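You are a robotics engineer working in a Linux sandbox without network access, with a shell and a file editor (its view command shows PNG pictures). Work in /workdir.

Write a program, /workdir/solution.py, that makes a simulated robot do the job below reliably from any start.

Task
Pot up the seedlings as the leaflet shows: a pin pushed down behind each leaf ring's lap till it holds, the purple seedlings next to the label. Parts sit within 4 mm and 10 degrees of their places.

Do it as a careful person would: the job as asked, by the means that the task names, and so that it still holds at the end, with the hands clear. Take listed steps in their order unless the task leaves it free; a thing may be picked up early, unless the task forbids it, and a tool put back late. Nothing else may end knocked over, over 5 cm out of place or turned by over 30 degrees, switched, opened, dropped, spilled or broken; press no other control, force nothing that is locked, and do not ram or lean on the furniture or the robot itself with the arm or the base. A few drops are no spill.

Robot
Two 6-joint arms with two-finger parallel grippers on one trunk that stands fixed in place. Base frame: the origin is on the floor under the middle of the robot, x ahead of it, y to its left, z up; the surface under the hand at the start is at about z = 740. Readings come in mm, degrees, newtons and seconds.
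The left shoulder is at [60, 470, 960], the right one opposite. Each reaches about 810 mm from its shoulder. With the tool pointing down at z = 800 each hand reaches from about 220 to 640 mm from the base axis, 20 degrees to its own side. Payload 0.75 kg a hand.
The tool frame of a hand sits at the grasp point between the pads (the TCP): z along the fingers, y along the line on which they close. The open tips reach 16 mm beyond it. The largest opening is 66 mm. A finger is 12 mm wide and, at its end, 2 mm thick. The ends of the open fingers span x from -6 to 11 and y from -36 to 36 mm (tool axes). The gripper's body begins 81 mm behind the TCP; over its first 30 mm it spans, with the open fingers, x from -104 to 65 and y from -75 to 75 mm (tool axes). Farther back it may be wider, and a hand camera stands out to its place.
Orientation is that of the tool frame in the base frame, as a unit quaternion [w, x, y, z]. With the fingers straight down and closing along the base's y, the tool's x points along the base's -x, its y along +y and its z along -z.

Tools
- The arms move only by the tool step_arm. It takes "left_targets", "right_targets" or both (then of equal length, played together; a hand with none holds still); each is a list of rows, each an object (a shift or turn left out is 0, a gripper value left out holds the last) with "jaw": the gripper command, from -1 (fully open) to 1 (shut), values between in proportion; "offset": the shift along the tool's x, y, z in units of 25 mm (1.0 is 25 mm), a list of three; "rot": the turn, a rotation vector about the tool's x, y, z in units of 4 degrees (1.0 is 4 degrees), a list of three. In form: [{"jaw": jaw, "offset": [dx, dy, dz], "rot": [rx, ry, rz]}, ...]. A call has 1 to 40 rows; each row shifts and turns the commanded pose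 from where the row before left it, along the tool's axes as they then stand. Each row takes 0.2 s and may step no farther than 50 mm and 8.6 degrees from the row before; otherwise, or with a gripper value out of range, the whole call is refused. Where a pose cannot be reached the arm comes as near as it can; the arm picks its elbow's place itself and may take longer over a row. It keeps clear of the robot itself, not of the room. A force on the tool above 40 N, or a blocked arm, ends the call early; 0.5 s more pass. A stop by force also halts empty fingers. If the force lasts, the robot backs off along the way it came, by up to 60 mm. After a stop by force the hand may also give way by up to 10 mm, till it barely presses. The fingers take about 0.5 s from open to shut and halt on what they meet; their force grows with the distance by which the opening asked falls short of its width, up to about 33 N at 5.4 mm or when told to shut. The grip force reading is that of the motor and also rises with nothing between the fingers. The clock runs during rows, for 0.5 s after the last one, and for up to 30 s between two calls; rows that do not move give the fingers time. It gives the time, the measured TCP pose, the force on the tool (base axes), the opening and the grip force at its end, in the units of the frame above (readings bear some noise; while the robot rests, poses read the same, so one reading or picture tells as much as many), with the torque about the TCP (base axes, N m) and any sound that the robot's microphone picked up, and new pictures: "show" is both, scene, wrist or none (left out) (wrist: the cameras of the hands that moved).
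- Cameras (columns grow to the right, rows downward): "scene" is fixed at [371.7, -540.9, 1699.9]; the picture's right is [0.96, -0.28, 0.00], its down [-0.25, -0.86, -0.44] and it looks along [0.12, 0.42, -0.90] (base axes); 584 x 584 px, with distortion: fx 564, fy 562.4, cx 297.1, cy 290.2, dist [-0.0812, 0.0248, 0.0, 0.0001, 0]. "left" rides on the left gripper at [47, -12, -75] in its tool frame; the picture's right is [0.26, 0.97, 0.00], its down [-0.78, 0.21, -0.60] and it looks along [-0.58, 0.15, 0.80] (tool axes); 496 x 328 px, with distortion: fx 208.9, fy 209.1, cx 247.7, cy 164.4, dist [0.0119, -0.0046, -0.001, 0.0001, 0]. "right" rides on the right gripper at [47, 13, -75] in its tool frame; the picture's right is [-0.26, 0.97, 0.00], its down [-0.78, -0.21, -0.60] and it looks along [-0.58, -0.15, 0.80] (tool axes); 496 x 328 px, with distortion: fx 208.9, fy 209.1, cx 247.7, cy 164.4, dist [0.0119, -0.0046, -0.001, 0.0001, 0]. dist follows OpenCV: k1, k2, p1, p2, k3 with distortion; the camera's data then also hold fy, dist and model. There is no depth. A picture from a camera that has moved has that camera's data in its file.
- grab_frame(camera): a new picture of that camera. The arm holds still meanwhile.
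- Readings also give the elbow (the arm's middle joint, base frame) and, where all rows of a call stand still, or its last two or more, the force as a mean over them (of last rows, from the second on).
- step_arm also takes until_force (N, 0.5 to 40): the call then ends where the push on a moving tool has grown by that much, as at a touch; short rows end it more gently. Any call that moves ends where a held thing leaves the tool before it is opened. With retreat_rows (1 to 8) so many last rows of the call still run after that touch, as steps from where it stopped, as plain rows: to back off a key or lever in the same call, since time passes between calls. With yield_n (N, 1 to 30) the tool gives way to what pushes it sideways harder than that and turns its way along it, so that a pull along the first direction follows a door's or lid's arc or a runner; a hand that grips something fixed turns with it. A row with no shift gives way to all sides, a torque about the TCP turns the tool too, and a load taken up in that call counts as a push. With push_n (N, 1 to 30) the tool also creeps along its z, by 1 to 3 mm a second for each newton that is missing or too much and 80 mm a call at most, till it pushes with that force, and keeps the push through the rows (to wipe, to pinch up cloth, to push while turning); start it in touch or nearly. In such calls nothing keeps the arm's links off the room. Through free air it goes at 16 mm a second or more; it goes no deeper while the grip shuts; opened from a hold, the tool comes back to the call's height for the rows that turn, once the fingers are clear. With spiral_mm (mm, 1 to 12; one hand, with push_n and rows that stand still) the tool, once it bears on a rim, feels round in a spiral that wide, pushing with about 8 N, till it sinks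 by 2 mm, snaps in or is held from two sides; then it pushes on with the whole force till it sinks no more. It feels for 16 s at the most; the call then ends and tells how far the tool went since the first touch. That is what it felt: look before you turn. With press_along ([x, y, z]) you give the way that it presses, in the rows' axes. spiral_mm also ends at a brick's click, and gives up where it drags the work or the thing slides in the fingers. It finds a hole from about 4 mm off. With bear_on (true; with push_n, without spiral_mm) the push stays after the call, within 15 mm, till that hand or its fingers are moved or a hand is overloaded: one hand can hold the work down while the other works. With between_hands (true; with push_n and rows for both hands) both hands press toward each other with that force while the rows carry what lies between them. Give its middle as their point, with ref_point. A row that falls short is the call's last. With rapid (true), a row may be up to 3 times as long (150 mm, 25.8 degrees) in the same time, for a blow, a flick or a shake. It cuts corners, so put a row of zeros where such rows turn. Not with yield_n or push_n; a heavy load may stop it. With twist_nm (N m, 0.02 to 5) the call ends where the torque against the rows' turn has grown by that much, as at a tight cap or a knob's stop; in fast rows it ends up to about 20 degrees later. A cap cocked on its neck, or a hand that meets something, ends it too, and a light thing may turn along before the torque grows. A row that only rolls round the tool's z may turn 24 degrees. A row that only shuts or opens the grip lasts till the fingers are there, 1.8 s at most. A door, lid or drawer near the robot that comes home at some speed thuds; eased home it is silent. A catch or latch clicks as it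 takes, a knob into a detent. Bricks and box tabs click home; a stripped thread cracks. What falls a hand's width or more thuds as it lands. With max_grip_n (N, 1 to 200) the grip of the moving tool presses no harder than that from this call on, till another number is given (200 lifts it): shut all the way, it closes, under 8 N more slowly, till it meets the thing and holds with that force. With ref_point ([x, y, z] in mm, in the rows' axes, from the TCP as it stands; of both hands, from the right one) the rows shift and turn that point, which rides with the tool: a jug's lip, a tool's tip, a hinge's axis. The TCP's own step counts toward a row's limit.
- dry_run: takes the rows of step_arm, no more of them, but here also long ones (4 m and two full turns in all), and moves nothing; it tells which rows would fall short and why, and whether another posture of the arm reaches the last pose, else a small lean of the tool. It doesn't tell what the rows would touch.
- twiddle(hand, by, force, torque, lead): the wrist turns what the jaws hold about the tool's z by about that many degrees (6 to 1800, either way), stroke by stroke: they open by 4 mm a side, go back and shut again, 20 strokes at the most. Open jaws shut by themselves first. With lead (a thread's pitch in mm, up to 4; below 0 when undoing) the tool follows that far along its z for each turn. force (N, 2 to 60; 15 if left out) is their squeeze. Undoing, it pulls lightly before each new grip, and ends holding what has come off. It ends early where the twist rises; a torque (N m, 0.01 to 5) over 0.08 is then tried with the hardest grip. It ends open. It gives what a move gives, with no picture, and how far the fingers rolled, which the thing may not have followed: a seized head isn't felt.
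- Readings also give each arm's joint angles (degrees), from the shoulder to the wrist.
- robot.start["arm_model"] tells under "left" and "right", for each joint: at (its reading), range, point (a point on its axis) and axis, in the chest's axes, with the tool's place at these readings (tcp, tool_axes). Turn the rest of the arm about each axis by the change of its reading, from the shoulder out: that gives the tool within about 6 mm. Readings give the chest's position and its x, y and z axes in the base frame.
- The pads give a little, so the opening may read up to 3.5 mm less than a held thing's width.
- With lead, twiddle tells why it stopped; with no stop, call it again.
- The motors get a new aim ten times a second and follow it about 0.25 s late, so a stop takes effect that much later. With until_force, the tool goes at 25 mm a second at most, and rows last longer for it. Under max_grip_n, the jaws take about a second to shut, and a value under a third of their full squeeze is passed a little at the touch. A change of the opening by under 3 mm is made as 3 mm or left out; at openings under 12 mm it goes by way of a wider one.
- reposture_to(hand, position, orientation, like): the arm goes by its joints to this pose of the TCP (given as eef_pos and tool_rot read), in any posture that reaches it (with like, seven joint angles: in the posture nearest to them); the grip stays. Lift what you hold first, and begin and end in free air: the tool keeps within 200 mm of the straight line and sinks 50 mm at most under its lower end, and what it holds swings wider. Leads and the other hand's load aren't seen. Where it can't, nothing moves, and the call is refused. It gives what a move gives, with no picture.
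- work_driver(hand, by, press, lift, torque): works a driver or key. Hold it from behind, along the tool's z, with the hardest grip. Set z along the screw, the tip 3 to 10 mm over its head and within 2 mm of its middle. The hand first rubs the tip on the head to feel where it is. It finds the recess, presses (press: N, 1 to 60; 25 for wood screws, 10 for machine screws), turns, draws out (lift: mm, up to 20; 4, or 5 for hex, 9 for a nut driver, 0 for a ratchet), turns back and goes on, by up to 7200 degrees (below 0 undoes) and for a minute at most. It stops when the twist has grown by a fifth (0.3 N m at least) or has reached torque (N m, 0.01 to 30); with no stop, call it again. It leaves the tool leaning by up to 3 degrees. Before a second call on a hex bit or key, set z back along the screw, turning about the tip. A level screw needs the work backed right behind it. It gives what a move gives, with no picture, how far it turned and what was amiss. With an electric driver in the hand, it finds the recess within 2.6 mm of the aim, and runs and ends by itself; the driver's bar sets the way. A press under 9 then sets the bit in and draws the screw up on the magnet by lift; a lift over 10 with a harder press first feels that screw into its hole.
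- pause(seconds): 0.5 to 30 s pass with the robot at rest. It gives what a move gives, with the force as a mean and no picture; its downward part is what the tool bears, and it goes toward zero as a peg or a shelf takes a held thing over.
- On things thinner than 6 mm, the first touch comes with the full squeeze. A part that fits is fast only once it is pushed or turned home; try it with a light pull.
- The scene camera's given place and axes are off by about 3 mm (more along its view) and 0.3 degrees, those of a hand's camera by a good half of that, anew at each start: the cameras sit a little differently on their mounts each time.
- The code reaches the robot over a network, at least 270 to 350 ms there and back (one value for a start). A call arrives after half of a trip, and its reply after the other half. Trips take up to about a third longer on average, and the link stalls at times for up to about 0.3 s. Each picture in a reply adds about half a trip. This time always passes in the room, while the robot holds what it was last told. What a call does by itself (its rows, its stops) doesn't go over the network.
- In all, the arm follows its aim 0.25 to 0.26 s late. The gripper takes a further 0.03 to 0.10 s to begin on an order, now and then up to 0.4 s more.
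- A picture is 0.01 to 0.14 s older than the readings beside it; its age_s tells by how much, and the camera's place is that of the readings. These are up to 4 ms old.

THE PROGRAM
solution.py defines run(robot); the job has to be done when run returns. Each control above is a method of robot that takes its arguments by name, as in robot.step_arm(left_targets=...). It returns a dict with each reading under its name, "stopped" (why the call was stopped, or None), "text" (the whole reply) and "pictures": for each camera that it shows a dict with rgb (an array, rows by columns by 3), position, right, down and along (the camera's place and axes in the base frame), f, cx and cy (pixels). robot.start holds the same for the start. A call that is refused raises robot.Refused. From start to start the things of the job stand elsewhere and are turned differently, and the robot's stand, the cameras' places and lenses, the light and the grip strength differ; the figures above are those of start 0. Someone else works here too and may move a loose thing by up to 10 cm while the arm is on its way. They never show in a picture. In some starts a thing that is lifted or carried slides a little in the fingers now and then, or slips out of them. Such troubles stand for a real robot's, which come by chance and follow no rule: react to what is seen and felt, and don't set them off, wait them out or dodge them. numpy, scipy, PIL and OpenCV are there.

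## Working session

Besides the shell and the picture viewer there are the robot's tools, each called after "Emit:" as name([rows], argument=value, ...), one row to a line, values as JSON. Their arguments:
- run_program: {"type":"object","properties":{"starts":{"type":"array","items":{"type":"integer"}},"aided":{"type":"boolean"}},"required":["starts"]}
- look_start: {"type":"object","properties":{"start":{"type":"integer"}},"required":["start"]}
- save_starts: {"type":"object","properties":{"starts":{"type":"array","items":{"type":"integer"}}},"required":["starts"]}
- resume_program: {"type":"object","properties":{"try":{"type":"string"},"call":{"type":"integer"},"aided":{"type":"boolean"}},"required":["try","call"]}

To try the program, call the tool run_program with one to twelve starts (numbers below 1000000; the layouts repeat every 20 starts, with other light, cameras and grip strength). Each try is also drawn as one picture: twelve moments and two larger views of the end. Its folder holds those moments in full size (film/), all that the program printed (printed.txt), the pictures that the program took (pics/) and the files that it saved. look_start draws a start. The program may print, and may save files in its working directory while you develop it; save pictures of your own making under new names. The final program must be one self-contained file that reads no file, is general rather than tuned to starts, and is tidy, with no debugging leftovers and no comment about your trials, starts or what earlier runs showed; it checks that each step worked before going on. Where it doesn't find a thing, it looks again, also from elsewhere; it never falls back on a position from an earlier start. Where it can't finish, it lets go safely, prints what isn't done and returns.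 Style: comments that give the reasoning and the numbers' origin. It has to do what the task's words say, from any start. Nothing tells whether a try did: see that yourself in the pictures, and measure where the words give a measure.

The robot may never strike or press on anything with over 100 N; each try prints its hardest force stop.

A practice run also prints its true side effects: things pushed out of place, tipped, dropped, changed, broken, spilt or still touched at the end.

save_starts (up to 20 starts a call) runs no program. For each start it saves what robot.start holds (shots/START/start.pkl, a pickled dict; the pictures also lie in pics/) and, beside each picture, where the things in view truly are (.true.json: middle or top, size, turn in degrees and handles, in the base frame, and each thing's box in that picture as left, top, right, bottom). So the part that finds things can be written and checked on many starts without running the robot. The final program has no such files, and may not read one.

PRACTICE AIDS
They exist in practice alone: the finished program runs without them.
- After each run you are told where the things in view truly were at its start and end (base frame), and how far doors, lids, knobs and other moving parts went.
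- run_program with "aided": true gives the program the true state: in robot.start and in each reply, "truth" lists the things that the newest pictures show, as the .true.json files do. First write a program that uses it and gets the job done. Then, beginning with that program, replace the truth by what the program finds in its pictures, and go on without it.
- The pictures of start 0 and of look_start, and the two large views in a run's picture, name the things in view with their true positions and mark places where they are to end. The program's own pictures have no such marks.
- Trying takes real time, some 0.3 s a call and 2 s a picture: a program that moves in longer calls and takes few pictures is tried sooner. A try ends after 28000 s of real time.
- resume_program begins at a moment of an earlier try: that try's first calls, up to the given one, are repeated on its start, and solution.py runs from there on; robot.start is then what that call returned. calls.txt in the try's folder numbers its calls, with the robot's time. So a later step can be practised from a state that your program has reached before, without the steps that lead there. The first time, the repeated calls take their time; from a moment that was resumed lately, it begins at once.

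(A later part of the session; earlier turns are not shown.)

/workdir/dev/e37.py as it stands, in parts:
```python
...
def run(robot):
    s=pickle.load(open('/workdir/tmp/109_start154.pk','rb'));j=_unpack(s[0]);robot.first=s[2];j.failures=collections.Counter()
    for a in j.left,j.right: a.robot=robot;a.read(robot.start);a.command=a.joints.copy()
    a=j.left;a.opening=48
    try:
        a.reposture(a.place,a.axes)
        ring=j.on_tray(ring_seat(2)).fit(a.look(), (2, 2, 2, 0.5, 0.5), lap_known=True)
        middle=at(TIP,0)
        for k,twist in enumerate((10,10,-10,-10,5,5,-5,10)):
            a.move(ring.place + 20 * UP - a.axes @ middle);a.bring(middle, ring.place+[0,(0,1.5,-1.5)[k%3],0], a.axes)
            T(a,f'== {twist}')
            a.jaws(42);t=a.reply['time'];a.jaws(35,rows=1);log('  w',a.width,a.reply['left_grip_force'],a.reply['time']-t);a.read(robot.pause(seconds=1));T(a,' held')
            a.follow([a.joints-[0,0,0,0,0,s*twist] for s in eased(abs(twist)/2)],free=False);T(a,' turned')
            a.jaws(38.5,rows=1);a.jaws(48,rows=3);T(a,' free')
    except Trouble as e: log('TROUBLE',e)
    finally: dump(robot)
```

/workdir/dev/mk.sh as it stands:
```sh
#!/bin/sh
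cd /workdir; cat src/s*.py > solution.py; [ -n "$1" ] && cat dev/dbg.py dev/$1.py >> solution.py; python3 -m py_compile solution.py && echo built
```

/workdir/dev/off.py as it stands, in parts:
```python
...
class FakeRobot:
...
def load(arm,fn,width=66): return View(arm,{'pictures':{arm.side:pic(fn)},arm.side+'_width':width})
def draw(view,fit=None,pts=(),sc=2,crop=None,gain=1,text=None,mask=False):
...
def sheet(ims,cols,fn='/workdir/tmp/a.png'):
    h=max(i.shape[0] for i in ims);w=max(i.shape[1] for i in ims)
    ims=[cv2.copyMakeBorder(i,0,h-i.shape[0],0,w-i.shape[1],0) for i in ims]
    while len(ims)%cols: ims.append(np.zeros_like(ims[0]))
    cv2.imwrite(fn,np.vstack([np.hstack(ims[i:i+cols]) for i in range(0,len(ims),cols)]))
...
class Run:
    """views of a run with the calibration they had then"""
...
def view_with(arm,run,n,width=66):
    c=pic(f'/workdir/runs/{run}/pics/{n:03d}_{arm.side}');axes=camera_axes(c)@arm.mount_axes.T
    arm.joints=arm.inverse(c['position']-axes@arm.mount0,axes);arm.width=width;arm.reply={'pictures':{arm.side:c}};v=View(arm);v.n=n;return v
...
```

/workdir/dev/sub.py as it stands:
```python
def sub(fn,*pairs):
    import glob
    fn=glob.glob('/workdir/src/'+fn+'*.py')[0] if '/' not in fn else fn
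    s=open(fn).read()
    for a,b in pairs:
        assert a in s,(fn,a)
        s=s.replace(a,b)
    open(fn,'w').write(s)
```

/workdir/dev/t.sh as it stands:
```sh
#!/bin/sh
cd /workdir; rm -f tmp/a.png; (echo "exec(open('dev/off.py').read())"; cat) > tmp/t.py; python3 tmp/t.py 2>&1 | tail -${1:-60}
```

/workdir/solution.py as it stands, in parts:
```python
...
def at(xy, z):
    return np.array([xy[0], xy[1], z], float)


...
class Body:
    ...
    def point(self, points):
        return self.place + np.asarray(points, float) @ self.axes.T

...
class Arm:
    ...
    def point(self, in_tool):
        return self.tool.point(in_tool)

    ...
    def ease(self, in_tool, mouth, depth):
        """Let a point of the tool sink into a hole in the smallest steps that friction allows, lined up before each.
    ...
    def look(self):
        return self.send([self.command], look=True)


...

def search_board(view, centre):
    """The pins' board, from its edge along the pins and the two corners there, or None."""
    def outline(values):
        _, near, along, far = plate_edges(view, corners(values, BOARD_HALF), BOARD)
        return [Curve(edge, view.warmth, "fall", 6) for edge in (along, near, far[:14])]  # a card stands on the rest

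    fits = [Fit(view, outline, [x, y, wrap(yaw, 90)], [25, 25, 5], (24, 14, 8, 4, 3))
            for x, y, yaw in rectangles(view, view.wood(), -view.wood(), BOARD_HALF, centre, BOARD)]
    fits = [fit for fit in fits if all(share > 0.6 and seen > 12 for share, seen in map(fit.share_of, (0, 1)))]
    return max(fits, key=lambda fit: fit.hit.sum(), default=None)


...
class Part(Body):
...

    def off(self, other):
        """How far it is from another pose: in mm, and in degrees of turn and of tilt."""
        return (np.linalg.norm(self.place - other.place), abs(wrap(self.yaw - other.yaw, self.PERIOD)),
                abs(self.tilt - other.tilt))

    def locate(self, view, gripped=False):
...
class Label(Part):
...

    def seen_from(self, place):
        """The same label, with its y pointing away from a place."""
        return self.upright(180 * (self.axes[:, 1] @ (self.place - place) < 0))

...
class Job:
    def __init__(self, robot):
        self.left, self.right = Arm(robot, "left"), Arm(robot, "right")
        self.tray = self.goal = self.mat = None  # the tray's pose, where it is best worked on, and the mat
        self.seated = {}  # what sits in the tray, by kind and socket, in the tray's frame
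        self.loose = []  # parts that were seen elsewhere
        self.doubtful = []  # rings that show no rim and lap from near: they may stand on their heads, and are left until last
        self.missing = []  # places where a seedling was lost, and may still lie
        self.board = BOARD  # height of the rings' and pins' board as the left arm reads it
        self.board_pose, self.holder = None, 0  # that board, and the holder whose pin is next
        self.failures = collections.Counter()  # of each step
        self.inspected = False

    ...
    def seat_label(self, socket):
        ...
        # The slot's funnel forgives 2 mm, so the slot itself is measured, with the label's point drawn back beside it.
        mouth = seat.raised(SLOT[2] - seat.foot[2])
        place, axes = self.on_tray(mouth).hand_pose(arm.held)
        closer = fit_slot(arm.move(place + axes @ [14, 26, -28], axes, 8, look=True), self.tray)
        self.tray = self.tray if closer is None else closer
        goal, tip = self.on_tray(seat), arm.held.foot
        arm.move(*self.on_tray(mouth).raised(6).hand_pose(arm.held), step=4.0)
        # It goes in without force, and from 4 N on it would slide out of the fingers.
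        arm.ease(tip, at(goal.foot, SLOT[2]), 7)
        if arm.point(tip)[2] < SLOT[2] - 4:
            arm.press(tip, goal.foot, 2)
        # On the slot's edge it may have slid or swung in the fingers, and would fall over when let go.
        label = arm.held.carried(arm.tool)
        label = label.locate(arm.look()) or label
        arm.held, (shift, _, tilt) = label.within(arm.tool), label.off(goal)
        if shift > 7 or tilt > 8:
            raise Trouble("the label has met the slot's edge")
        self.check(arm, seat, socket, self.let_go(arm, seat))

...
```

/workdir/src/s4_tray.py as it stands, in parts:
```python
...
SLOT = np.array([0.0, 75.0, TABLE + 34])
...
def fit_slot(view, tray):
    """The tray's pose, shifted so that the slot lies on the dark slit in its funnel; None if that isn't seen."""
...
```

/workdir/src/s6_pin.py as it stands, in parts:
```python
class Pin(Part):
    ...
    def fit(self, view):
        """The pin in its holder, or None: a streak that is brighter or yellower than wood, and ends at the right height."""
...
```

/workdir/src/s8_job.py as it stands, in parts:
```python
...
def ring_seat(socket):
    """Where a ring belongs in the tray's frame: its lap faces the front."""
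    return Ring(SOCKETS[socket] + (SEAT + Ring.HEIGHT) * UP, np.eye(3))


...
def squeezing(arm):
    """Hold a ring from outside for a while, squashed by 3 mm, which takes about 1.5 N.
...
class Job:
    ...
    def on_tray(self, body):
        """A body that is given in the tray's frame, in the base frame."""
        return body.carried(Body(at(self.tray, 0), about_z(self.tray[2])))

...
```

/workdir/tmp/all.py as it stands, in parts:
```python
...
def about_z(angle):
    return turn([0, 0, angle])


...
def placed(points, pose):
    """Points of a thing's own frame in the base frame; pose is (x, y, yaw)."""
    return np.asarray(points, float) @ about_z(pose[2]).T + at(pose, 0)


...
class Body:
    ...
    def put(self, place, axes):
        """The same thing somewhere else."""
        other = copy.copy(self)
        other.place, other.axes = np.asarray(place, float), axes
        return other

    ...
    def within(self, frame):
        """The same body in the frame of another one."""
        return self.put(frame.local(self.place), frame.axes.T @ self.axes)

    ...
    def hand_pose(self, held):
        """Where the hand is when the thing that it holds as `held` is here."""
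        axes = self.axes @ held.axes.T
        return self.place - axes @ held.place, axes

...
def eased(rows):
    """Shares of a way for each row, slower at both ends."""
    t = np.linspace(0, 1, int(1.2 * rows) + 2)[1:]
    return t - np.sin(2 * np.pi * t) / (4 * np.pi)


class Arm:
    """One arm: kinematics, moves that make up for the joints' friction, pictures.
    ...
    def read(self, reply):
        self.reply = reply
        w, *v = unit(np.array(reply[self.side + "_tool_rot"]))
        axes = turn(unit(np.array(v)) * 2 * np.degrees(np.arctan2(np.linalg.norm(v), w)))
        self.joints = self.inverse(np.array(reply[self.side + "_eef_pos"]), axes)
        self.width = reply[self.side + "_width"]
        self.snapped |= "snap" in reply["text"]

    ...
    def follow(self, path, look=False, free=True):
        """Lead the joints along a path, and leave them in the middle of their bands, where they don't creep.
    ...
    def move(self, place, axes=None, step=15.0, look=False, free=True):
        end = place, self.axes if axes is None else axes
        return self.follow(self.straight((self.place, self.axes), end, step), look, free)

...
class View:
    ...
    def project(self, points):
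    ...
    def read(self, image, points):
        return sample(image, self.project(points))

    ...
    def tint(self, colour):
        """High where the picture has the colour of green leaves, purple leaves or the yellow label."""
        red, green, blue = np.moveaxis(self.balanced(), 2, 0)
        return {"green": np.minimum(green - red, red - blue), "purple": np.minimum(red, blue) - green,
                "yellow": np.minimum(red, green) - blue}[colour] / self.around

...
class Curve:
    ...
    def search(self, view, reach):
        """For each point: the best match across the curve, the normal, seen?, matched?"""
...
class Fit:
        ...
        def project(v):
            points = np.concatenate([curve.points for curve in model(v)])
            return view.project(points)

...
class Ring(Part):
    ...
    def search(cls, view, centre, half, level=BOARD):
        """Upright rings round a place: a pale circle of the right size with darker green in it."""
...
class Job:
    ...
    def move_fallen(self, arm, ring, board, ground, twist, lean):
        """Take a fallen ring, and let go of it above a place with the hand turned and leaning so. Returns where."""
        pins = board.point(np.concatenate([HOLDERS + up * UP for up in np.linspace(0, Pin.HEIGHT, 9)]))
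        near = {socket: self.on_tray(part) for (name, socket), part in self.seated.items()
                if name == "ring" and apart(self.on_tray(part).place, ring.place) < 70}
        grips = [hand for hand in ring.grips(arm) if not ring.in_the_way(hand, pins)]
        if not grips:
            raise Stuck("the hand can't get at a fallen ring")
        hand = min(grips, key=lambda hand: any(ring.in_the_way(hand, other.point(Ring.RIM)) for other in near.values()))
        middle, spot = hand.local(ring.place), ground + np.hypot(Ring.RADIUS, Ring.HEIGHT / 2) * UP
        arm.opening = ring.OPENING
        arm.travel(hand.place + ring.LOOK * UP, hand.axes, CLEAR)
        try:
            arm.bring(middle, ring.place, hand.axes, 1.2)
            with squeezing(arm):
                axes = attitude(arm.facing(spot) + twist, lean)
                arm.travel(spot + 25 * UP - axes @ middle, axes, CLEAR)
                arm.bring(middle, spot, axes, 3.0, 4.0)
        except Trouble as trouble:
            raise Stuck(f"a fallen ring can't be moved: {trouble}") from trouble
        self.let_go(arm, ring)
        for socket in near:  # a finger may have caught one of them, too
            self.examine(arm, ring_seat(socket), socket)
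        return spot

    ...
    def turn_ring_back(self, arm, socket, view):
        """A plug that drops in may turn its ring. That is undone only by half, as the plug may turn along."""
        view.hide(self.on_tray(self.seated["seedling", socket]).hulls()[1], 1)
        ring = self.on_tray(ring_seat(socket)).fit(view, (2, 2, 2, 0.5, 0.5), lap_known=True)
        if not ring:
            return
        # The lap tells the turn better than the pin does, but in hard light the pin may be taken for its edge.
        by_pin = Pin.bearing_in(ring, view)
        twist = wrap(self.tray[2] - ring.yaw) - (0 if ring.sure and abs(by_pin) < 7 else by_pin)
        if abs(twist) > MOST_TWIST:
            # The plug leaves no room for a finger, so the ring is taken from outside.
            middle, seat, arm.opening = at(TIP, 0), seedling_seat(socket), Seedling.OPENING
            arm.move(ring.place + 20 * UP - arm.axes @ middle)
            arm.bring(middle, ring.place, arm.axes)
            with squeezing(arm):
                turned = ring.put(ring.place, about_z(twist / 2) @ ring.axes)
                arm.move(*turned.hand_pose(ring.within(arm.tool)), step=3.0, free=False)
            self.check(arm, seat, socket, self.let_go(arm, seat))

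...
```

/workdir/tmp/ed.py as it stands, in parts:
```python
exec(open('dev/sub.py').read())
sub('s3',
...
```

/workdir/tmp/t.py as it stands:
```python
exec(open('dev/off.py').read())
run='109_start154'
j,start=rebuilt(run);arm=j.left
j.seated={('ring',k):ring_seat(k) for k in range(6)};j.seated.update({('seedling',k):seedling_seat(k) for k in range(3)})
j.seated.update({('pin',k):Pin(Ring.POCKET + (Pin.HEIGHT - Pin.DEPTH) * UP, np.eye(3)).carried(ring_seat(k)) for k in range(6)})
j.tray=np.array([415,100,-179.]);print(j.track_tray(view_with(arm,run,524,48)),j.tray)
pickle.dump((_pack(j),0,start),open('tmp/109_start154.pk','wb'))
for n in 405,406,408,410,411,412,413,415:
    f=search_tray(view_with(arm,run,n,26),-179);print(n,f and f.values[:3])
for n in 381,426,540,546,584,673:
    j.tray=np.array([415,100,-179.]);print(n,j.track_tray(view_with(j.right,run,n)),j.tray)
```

```bash
cd /workdir && sed -i 's/ring=j.on_tray(ring_seat(2)).fit(a.look(),/v=a.look();v.hide(j.on_tray(j.seated["seedling", 2]).hulls()[1], 1);ring=j.on_tray(ring_seat(2)).fit(v,/' dev/e37.py && dev/mk.sh e37; sed -n '/^class Ring/,/^class FallenRing/p' src/s5*.py
```

```text
built
class Ring(Part):
    """Its frame lies in the middle of its rim, the lap toward -y."""

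    NAME, HEIGHT, RADIUS, PERIOD = "ring", 34.0, 19.0, 360
    # It is pinched by its wall, so that it stays round. Deeper than these 7 mm, the wider pads would flatten it.
    IN_HAND = np.array([3.3, -17.8, 9.0])
    FACINGS = (100, 110, 90, 75, 125, 60)  # the fingers beside the lap, which the camera then sees
    OPENING, GRIP, CARRY = 16.0, (0.0, 10), 851.0
    LOOK, HOVERS = 45.0, (38.0, 16.0)
    POCKET = np.array([0.0, -21.0, 0.0])  # middle of the gap behind the lap, 2 mm from its edges
    WALL = 18.25  # radius of the leaf itself
    RIM = circle((0, 0, 0), WALL, 60)  # its pale cut edge
    LAP = np.array([(18.7 + 5.25 * np.cos(np.radians(90 * a / 24)) ** 2) * heading(a - 90)
                    for a in np.linspace(-17, 17, 13)])

    def hulls(self):
        return [self.point(np.r_[circle((0, 0, 0), 20, 16), circle((0, 0, -self.HEIGHT), 20, 16), self.LAP])]

    def foot_edges(self, eye, lap_known):
        """The stretches of its foot that show from a place: through its opening, and outside, away from the lap."""
        eye, bearings = self.local(eye), np.arange(-100, 260, 6)
        outward = np.array([heading(b) for b in bearings])
        points = self.WALL * outward - self.HEIGHT * UP
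        inside = np.linalg.norm(points + (eye - points) * self.HEIGHT / (self.HEIGHT + eye[2]), axis=1) < self.WALL - 2
        outside = (outward @ eye > 25) & (np.abs(wrap(bearings + 100)) > 42) & lap_known
        for shown, kind in (inside, "rise"), (outside, "fall"):
            stretches, count = ndimage.label(shown)
            yield from ((points[stretches == n], kind) for n in range(1, count + 1) if (stretches == n).sum() > 3)

    def fit(self, view, spread=(8, 8, 3, 1, 1), reaches=(8, 5, 3), lap_known=False, gripped=False, loose=False):
        """The ring as the picture shows it, or None. If its lap isn't seen, `sure` is false and the yaw is kept."""
        if loose:
            spread, reaches = (8, 8, 8, 12, 12), (10, 6, 4, 3, 2)

        def shaped(points, values):
            return self.moved(values).squashed(points, view, values[6] / (2 * self.RADIUS))

        def rim(values):
            return [Curve(shaped(self.RIM, values), view.light, "line", 5)]

        def lap(values):
            return [Curve(shaped(self.LAP, values), view.light, "line", 4)]

        # The last value says by how much the fingers squash the ring.
        doubt = 1.0 if gripped else 0.01
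        fit = Fit(view, rim, np.zeros(7), [*spread, 0.01, doubt], reaches)
        # An empty collar has a pale rim, too, but no green wall. Seen from above, only the wall's lower part shows.
        wall = shaped(np.r_[self.RIM - 5 * UP, self.RIM - 20 * UP], fit.values)
        if fit.share < 0.7 or fit.seen.sum() < 18 or view.read(view.leaf(), wall) @ view.sees(wall) < 6:
            return None
        yaws = np.arange(-24, 25, 2) if lap_known else np.arange(-180, 180, 3)
        start = max((np.r_[fit.values[:5], yaw, fit.values[6]] for yaw in yaws), key=lambda v: strength(view, lap(v), 4))
        both = Fit(view, lambda v: rim(v) + lap(v), np.r_[np.zeros(5), start[5], 0], [*spread, 10, doubt], (2, 1.5), start)
        share, seen = both.share_of(1)
        sure = seen >= 8 and share > (0.6 if abs(start[5]) < 20 else 0.75)  # less will do where it is expected
        fit = both if sure else fit
        # The rim alone hardly tells the tilt, and it is the foot that has to enter the collar.
        edges, leafy = list(self.moved(fit.values).foot_edges(view.eye, sure)), view.greenness + view.warmth / 2
        whole = Fit(view, lambda v: rim(v) + [Curve(shaped(points, v), leafy, kind, 3) for points, kind in edges],
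                    fit.values, [*spread[:3], 6, 6, 0.01, doubt], (9, 6, 3, 2, 2))
        share, seen = whole.share_of(1, 1 + len(edges))
        fit = whole if share > 0.6 and seen >= 10 and whole.share > 0.7 else fit
        ring = self.moved(fit.values)
        ring.sure, ring.match = sure, fit
        return ring

    def fit_held(self, view):
        return self.fit(view, (3, 3, 2, 1.5, 1.5), lap_known=True, gripped=True)

    @classmethod
    def search(cls, view, centre, half, level=BOARD):
        """Upright rings round a place: a pale circle of the right size with darker green in it."""
        ridge = view.light - cv2.GaussianBlur(view.light, (0, 0), 1.6)
        ridge, seen, grid = view.plan(np.clip(ridge, 0, 8), centre, level + cls.HEIGHT, half, 1.0)
        leaf = view.plan(view.leaf(), centre, level + cls.HEIGHT, half, 1.0)[0]
        radius = np.hypot(*np.meshgrid(*[np.arange(-22, 23)] * 2))
        score = local_mean(ridge, seen, np.abs(radius - cls.WALL) < 1.3, 0.6) * local_mean(leaf, seen, radius < 21, 0.5)
        return cls.distinct(cls(grid[index], np.eye(3)).fit(view, (3, 3, 3, 1, 1), (4, 3, 2))
                            for index in peaks(score, 9, 25) if score[index] > 0.25)


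class FallenRing(Body):
```

Emit:
resume_program(try="109_start154", call=469, aided=true)

```text
start 154: the program ran to its end; ended at 1507 s after 109 calls; force stops 0; side effects: none; picture: runs/115_start154/film.png
truly, at the start (base frame, mm): black potting tray middle [512.0, 27.0, 757.0], turned -100.0 degrees; rolled leaf ring middle [399.0, 456.0, 765.0], turned -88.0 degrees; green plug seedling middle [378.0, -175.0, 789.0], turned 160.0 degrees; rolled leaf ring middle [382.0, 382.0, 765.0], turned -143.0 degrees; green plug seedling middle [510.0, -245.0, 789.0], turned -90.0 degrees; rolled leaf ring middle [480.0, 435.0, 765.0], turned -43.0 degrees; green plug seedling middle [395.0, -325.0, 789.0], turned -90.0 degrees; rolled leaf ring middle [462.0, 362.0, 765.0], turned -98.0 degrees; purple plug seedling middle [510.0, -177.0, 789.0], turned -150.0 degrees; rolled leaf ring middle [561.0, 420.0, 765.0], turned -123.0 degrees; purple plug seedling middle [394.0, -263.0, 789.0], turned 152.0 degrees; rolled leaf ring middle [543.0, 342.0, 765.0], turned -68.0 degrees; purple plug seedling middle [510.0, -325.0, 789.0], turned -90.0 degrees; yellow row label middle [601.0, -225.0, 789.0], turned -90.0 degrees; palm rib pin middle [367.0, 304.0, 768.0], turned 167.0 degrees; parts board middle [480.0, -245.0, 754.0], turned -90.0 degrees
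truly, at the end (base frame, mm): black potting tray middle [416.0, 100.0, 757.0], turned -179.0 degrees; rolled leaf ring middle [345.0, 145.0, 771.0], turned -180.0 degrees; green plug seedling middle [378.0, -175.0, 789.0], turned 160.0 degrees; rolled leaf ring middle [415.0, 77.0, 771.0], turned -177.0 degrees; green plug seedling middle [510.0, -245.0, 789.0], turned -90.0 degrees; rolled leaf ring middle [486.0, 79.0, 771.0], turned 177.0 degrees; green plug seedling middle [395.0, -325.0, 789.0], turned -90.0 degrees; rolled leaf ring middle [345.0, 77.0, 771.0], turned -179.0 degrees; purple plug seedling middle [416.0, 76.0, 795.0], turned -179.0 degrees; rolled leaf ring middle [484.0, 148.0, 771.0], turned -176.0 degrees; purple plug seedling middle [346.0, 75.0, 795.0], turned -178.0 degrees; rolled leaf ring middle [415.0, 146.0, 771.0], turned -179.0 degrees; purple plug seedling middle [486.0, 75.0, 795.0], turned -168.0 degrees; yellow row label middle [601.0, -225.0, 789.0], turned -90.0 degrees; palm rib pin middle [487.0, 97.0, 786.0], turned -172.0 degrees; parts board middle [500.0, 361.0, 786.0], turned -103.0 degrees
```

```bash
cd /workdir && sed "s/\.0\([],)]\)/\1/g; s/['(),]//g; s/  */ /g" $(ls -d runs/11*_start154 | tail -1)/dbg.txt | cut -c1-130
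```

```text
 view 0 _run_code/_run_module_as_main t=1351
== 10 [486.5 71.2 789.3] w 48.2 g 0.1 [ring [487 78 771] 161 1 ling [486 73 795] -175 0]
 STOP left stopped in row 1 left hand: the held thing left the tool; the commanded pose is now the [486.14 70.82 787.57] 34.6 7.7
 w 37.1 7.7 3.0
 held [486.3 70.3 788.8] w 37.1 g 7.5 [ring [487 78 772] 162 0 ling [487 74 795] -175 0]
 turned [487.4 70.8 788.6] w 37.1 g 7.6 [ring [487 78 772] 172 1 ling [487 74 795] -175 0]
 free [488.1 70.2 791.5] w 48.2 g 0.0 [ring [487 78 771] 173 0 ling [487 74 795] -175 0]
== 10 [488.2 71.9 788.8] w 48.2 g 0.1 [ring [487 78 771] 173 0 ling [487 74 795] -175 0]
 STOP left stopped in row 1 left hand: the held thing left the tool; the commanded pose is now the [487.43 72.08 787.96] 35.6 3.8
 w 37.1 7.6 2.7000000000000455
 held [487.7 71.6 788.1] w 37.1 g 7.5 [ring [487 79 771] 173 0 ling [487 75 795] -175 0]
 turned [489. 71.6 789.6] w 37.1 g 7.3 [ring [487 78 773] -177 1 ling [487 75 795] -175 0]
 free [489.6 71.3 791.2] w 48.2 g 0.0 [ring [487 79 771] -177 0 ling [487 75 795] -175 0]
== -10 [488.9 70.3 791. ] w 48.2 g 0.1 [ring [487 79 771] -177 0 ling [487 75 795] -175 0]
 STOP left stopped in row 1 left hand: the held thing left the tool; the commanded pose is now the [489.34 69.94 789.84] 34.6 1.4
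 w 34.6 1.6 3.2000000000000455
 held [488. 71. 789.6] w 34.6 g 0.9 [ring [485 79 771] -178 0 ling [486 75 795] -175 1]
 turned [488.3 70.2 792.7] w 37.1 g 7.2 [ring [487 79 774] 173 1 ling [487 75 795] -175 0]
 free [486.8 71.4 790.8] w 47.5 g 0.1 [ring [487 79 771] 172 0 ling [487 75 795] -175 0]
== -10 [486.6 72.7 788.7] w 47.5 g 0.1 [ring [487 79 771] 172 0 ling [487 75 795] -175 0]
 w 35.3 1.2 1.300000000000182
 held [487. 72.1 789. ] w 37.1 g 8.3 [ring [487 79 771] 172 0 ling [487 75 795] -175 0]
 turned [486.5 71.7 789.1] w 37.1 g 8.1 [ring [488 78 771] 163 1 ling [487 75 795] -175 0]
 free [486.5 71.6 788.3] w 48.2 g 0.1 [ring [488 78 771] 163 0 ling [487 75 795] -175 0]
== 5 [485.5 71.8 788.4] w 48.2 g 0.0 [ring [488 78 771] 163 0 ling [487 75 795] -175 0]
 w 34.9 3.3 1.099999999999909
 held [486.3 72.3 788.5] w 34.2 g 1.9 [ring [488 78 771] 162 0 ling [487 75 795] -175 0]
 STOP left stopped in row 1 left hand: the held thing left the tool; the commanded pose is now the [485.94 72.23 788.47] 34.2 1.8
 turned [486.5 72.2 788.7] w 34.2 g 1.8 [ring [487 78 771] 167 0 ling [487 75 795] -173 0]
 free [486.4 72.1 788.7] w 48.2 g 0.1 [ring [487 78 771] 167 0 ling [487 75 795] -173 0]
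== 5 [485. 71. 785.1] w 48.2 g 0.1 [ring [487 78 771] 167 0 ling [487 75 795] -173 0]
 STOP left stopped in row 1 left hand: the held thing left the tool; the commanded pose is now the [484.82 71.04 784.67] 34.6 1.5
 w 34.6 1.2 3.2000000000000455
 held [486.6 69.8 785.7] w 34.6 g 1.5 [ring [487 77 773] 168 4 ling [486 75 795] -172 0]
 turned [488. 68.9 786.6] w 34.6 g 0.9 [ring [487 77 774] 173 6 ling [487 74 795] -169 2]
 free [487.8 69. 786.6] w 47.5 g 0.1 [ring [486 79 771] 172 0 ling [486 75 795] -169 0]
== -5 [487.3 70.4 788.8] w 47.5 g 0.1 [ring [486 79 771] 172 0 ling [486 75 795] -169 0]
 w 35.3 2.0 1.300000000000182
 held [487.1 70.2 789.3] w 35.3 g 1.5 [ring [486 79 771] 172 0 ling [486 75 795] -169 0]
 STOP left stopped in row 5 left hand: the held thing left the tool; the commanded pose is now the [488.53 69.4 789.34] 35.3 0.9
 turned [487.2 69.6 788.6] w 35.3 g 1.3 [ring [486 80 771] 167 1 ling [486 75 795] -168 0]
 free [486.6 70.9 788.5] w 48.2 g 0.1 [ring [486 79 771] 167 0 ling [487 75 795] -168 0]
== 10 [484.1 72.4 788.9] w 48.2 g 0.0 [ring [486 79 771] 167 0 ling [487 75 795] -168 0]
 STOP left stopped in row 1 left hand: the held thing left the tool; the commanded pose is now the [485.35 72.3 789.77] 36.7 5.9
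 w 37.4 7.9 3.099999999999909
 held [485.6 71.7 790.5] w 37.4 g 8.3 [ring [486 79 772] 167 0 ling [486 75 795] -168 0]
 turned [487. 72.8 790.4] w 37.4 g 7.6 [ring [486 79 772] 177 1 ling [486 75 795] -168 0]
 free [487. 72.2 791.2] w 48.2 g 0.1 [ring [486 79 771] 177 0 ling [486 75 795] -168 0]
```

```bash
cd /workdir && python3 - <<'E'
exec(open('dev/sub.py').read())
sub('s9',('''"""A plug that drops in may turn its ring. That is undone only by half, as the plug may turn along."""''','''"""A plug that drops in may turn its ring. That is undone only by three quarters, as the plug may turn along."""'''),
('''        ring = self.on_tray(ring_seat(socket)).fit(view, (2, 2, 2, 0.5, 0.5), lap_known=True)
        if not ring:
            return
''','''        ring = self.on_tray(ring_seat(socket))
        ring = ring.fit(view, (2, 2, 2, 0.5, 0.5), lap_known=True) or ring
'''),
('''            with squeezing(arm):
                turned = ring.put(ring.place, about_z(twist / 2) @ ring.axes)
                arm.move(*turned.hand_pose(ring.within(arm.tool)), step=3.0, free=False)
''','''            with squeezing(arm):  # only the hand rolls: a slip of the big joints would lift the ring out
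                arm.follow([arm.joints - [0, 0, 0, 0, 0, 0.75 * twist * share] for share in eased(5)], free=False)
'''))
E
dev/t.sh <<'E'
import re
ys=np.arange(8,-9,-1.);ims=[]
def prof(v,tray,name):
    P=placed(SLOT+np.outer(ys,[0,1,0]),tray);t=v.tint('yellow');print(name,v.read(t,P).round().astype(int),'slit',fit_slot(v,tray) is not None)
    u=v.project(P[8:9])[0].astype(int);ims.append(draw(v,pts=[P[::4]],sc=3,crop=(u[0]-35,u[1]-30,u[0]+35,u[1]+40),text=name))
for f in sorted(glob.glob('runs/079_*/dbg.txt'))+['runs/098_start87/dbg.txt']:
    T=open(f).read();m=re.search(r'slot \[(.*?)\] \[(.*?)\].*?view (\d+)',T,re.S)
    if not m: continue
    tray=np.array(m[1].split(),float)+np.array(m[2].split(),float);prof(Run(f.split('/')[1])[int(m[3])],tray,f[5:16])
s=pickle.load(open('tmp/109_start154.pk','rb'));arm=Arm(FakeRobot(s[2]),'right');d=s[0][2]['right'][2];arm.error,arm.mount,arm.mount0=d['error'],d['mount'],d['mount0']
tray=fit_slot(view_with(arm,'109_start154',689,54),np.array([418.5,97.4,-179]));print(tray);prof(view_with(arm,'109_start154',713,54),tray,'154')
sheet(ims,6)
E
```

```text
079_start84 [-1 -1  0  1  1  9 26 39 47 52 56 59 59 58 57 57 57] slit False
079_start85 [-2  2  2  2  8 23 38 46 49 54 58 60 61 61 62 61 60] slit False
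079_start87 [-3 -1  1  3  8 24 39 46 52 56 59 61 61 62 62 63 62] slit True
079_start94 [-3 -2 -2  0  3 16 34 44 50 55 59 62 62 62 62 62 62] slit False
079_start95 [-2 -1 -1  0  2 10 26 42 51 57 62 63 63 62 60 59 60] slit False
079_start96 [-3 -1  1  2 11 26 38 43 48 54 57 59 59 59 59 60 60] slit False
079_start97 [-2 -4 -2  1  4  6 14 29 43 53 57 61 64 64 63 62 59] slit False
079_start98 [-3 -2  0  1  9 24 39 49 56 59 61 61 60 59 57 57 57] slit True
079_start99 [ 3 -1 -1 -2  3 20 35 47 56 60 63 63 63 60 60 59 59] slit False
098_start87 [-2 -3  0  2  6 19 35 44 49 54 58 61 62 62 62 62 62] slit False
[ 417.48   96.02 -179.  ]
154 [-3 -3 -6 -8 -7 -9 -2  1 -1 -2 -4 -4 -3  3 12 24 36] slit True
```

View /workdir/tmp/a.png

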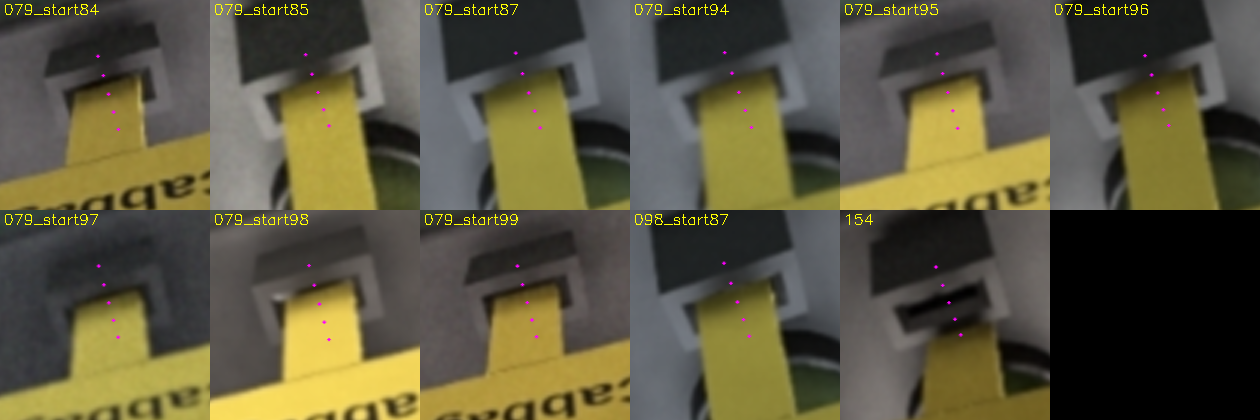

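```bash
cd /workdir && python3 - <<'E'
exec(open('dev/sub.py').read())
sub('s4',('''def search_board(view, centre):''','''def slot_missed(view, tray):
    """1 if the label's point is seen in front of the slot, -1 if behind it, and 0 if its stem ends in the funnel."""
    front, middle = (view.read(view.tint("yellow"), placed(SLOT + [[x, y, 0] for x in (-3, 0, 3)], tray)).max() > 25
                     for y in (5, -1))  # the stem gives 45 or more, the tray under 5
    return 1 if front else 0 if middle else -1


def search_board(view, centre):'''))
sub('s9',('''        arm.ease(tip, at(goal.foot, SLOT[2]), 7)
        if arm.point(tip)[2] < SLOT[2] - 4:
''','''        arm.ease(tip, placed(SLOT - [0, self.label_error, 0], self.tray), 7)
        missed = slot_missed(arm.look(), self.tray)
        self.label_error += 1.5 * missed
        if not missed and arm.point(tip)[2] < SLOT[2] - 4:
'''),('''        if shift > 7 or tilt > 8:''','''        if missed or shift > 7 or tilt > 8:'''))
sub('s8',('''        self.failures = collections.Counter()  # of each step
''','''        self.label_error = 0.0  # how far in front of its aim the label's point has been seen to come down
        self.failures = collections.Counter()  # of each step
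'''))
sub('s7',('''    def seen_from(self, place):''','''    def off(self, other):
        """It leans as far as the slot's play lets it, so its place is judged half way up."""
        return np.linalg.norm(self.place + self.foot - other.place - other.foot) / 2, *super().off(other)[1:]

    def seen_from(self, place):'''))
E
dev/mk.sh; awk 'length>130' solution.py | wc -l; grep -n "def read" -A6 src/s3*.py; grep -n "def sample" -A8 src/s*.py; ls runs/*/*.state | tail -20 | tr '\n' ' '
```

```text
built
0
62:    def read(self, image, points):
63-        return sample(image, self.project(points))
64-
65-    def ray(self, pixels):
66-        pixels = np.asarray(pixels, float)
67-        matrix = np.array([[self.focal[0], 0, self.centre[0]], [0, self.focal[1], self.centre[1]], [0, 0, 1]])
68-        flat = cv2.undistortPoints(pixels.reshape(-1, 1, 2), matrix, self.distortion)[:, 0]
src/s3_view.py:16:def sample(image, pixels):
src/s3_view.py-17-    return ndimage.map_coordinates(image, [pixels[..., 1], pixels[..., 0]], order=1, mode="nearest")
src/s3_view.py-18-
src/s3_view.py-19-
src/s3_view.py-20-class View:
src/s3_view.py-21-    """A hand camera's picture, with the pose of the hand that took it."""
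src/s3_view.py-22-
src/s3_view.py-23-    def __init__(self, arm):
src/s3_view.py-24-        picture = arm.reply["pictures"][arm.side]
runs/079_start97/label.state runs/079_start97/pin.state runs/079_start97/ring.state runs/079_start97/seedling.state runs/079_start97/tray.state runs/079_start98/label.state runs/079_start98/pin.state runs/079_start98/ring.state runs/079_start98/seedling.state runs/079_start98/tray.state runs/079_start99/label.state runs/079_start99/pin.state runs/079_start99/ring.state runs/079_start99/seedling.state runs/079_start99/tray.state runs/080_start90/pin.state runs/080_start90/ring.state runs/083_start94/pin.state runs/098_start87/label.state runs/098_start87/seedling.state 
```

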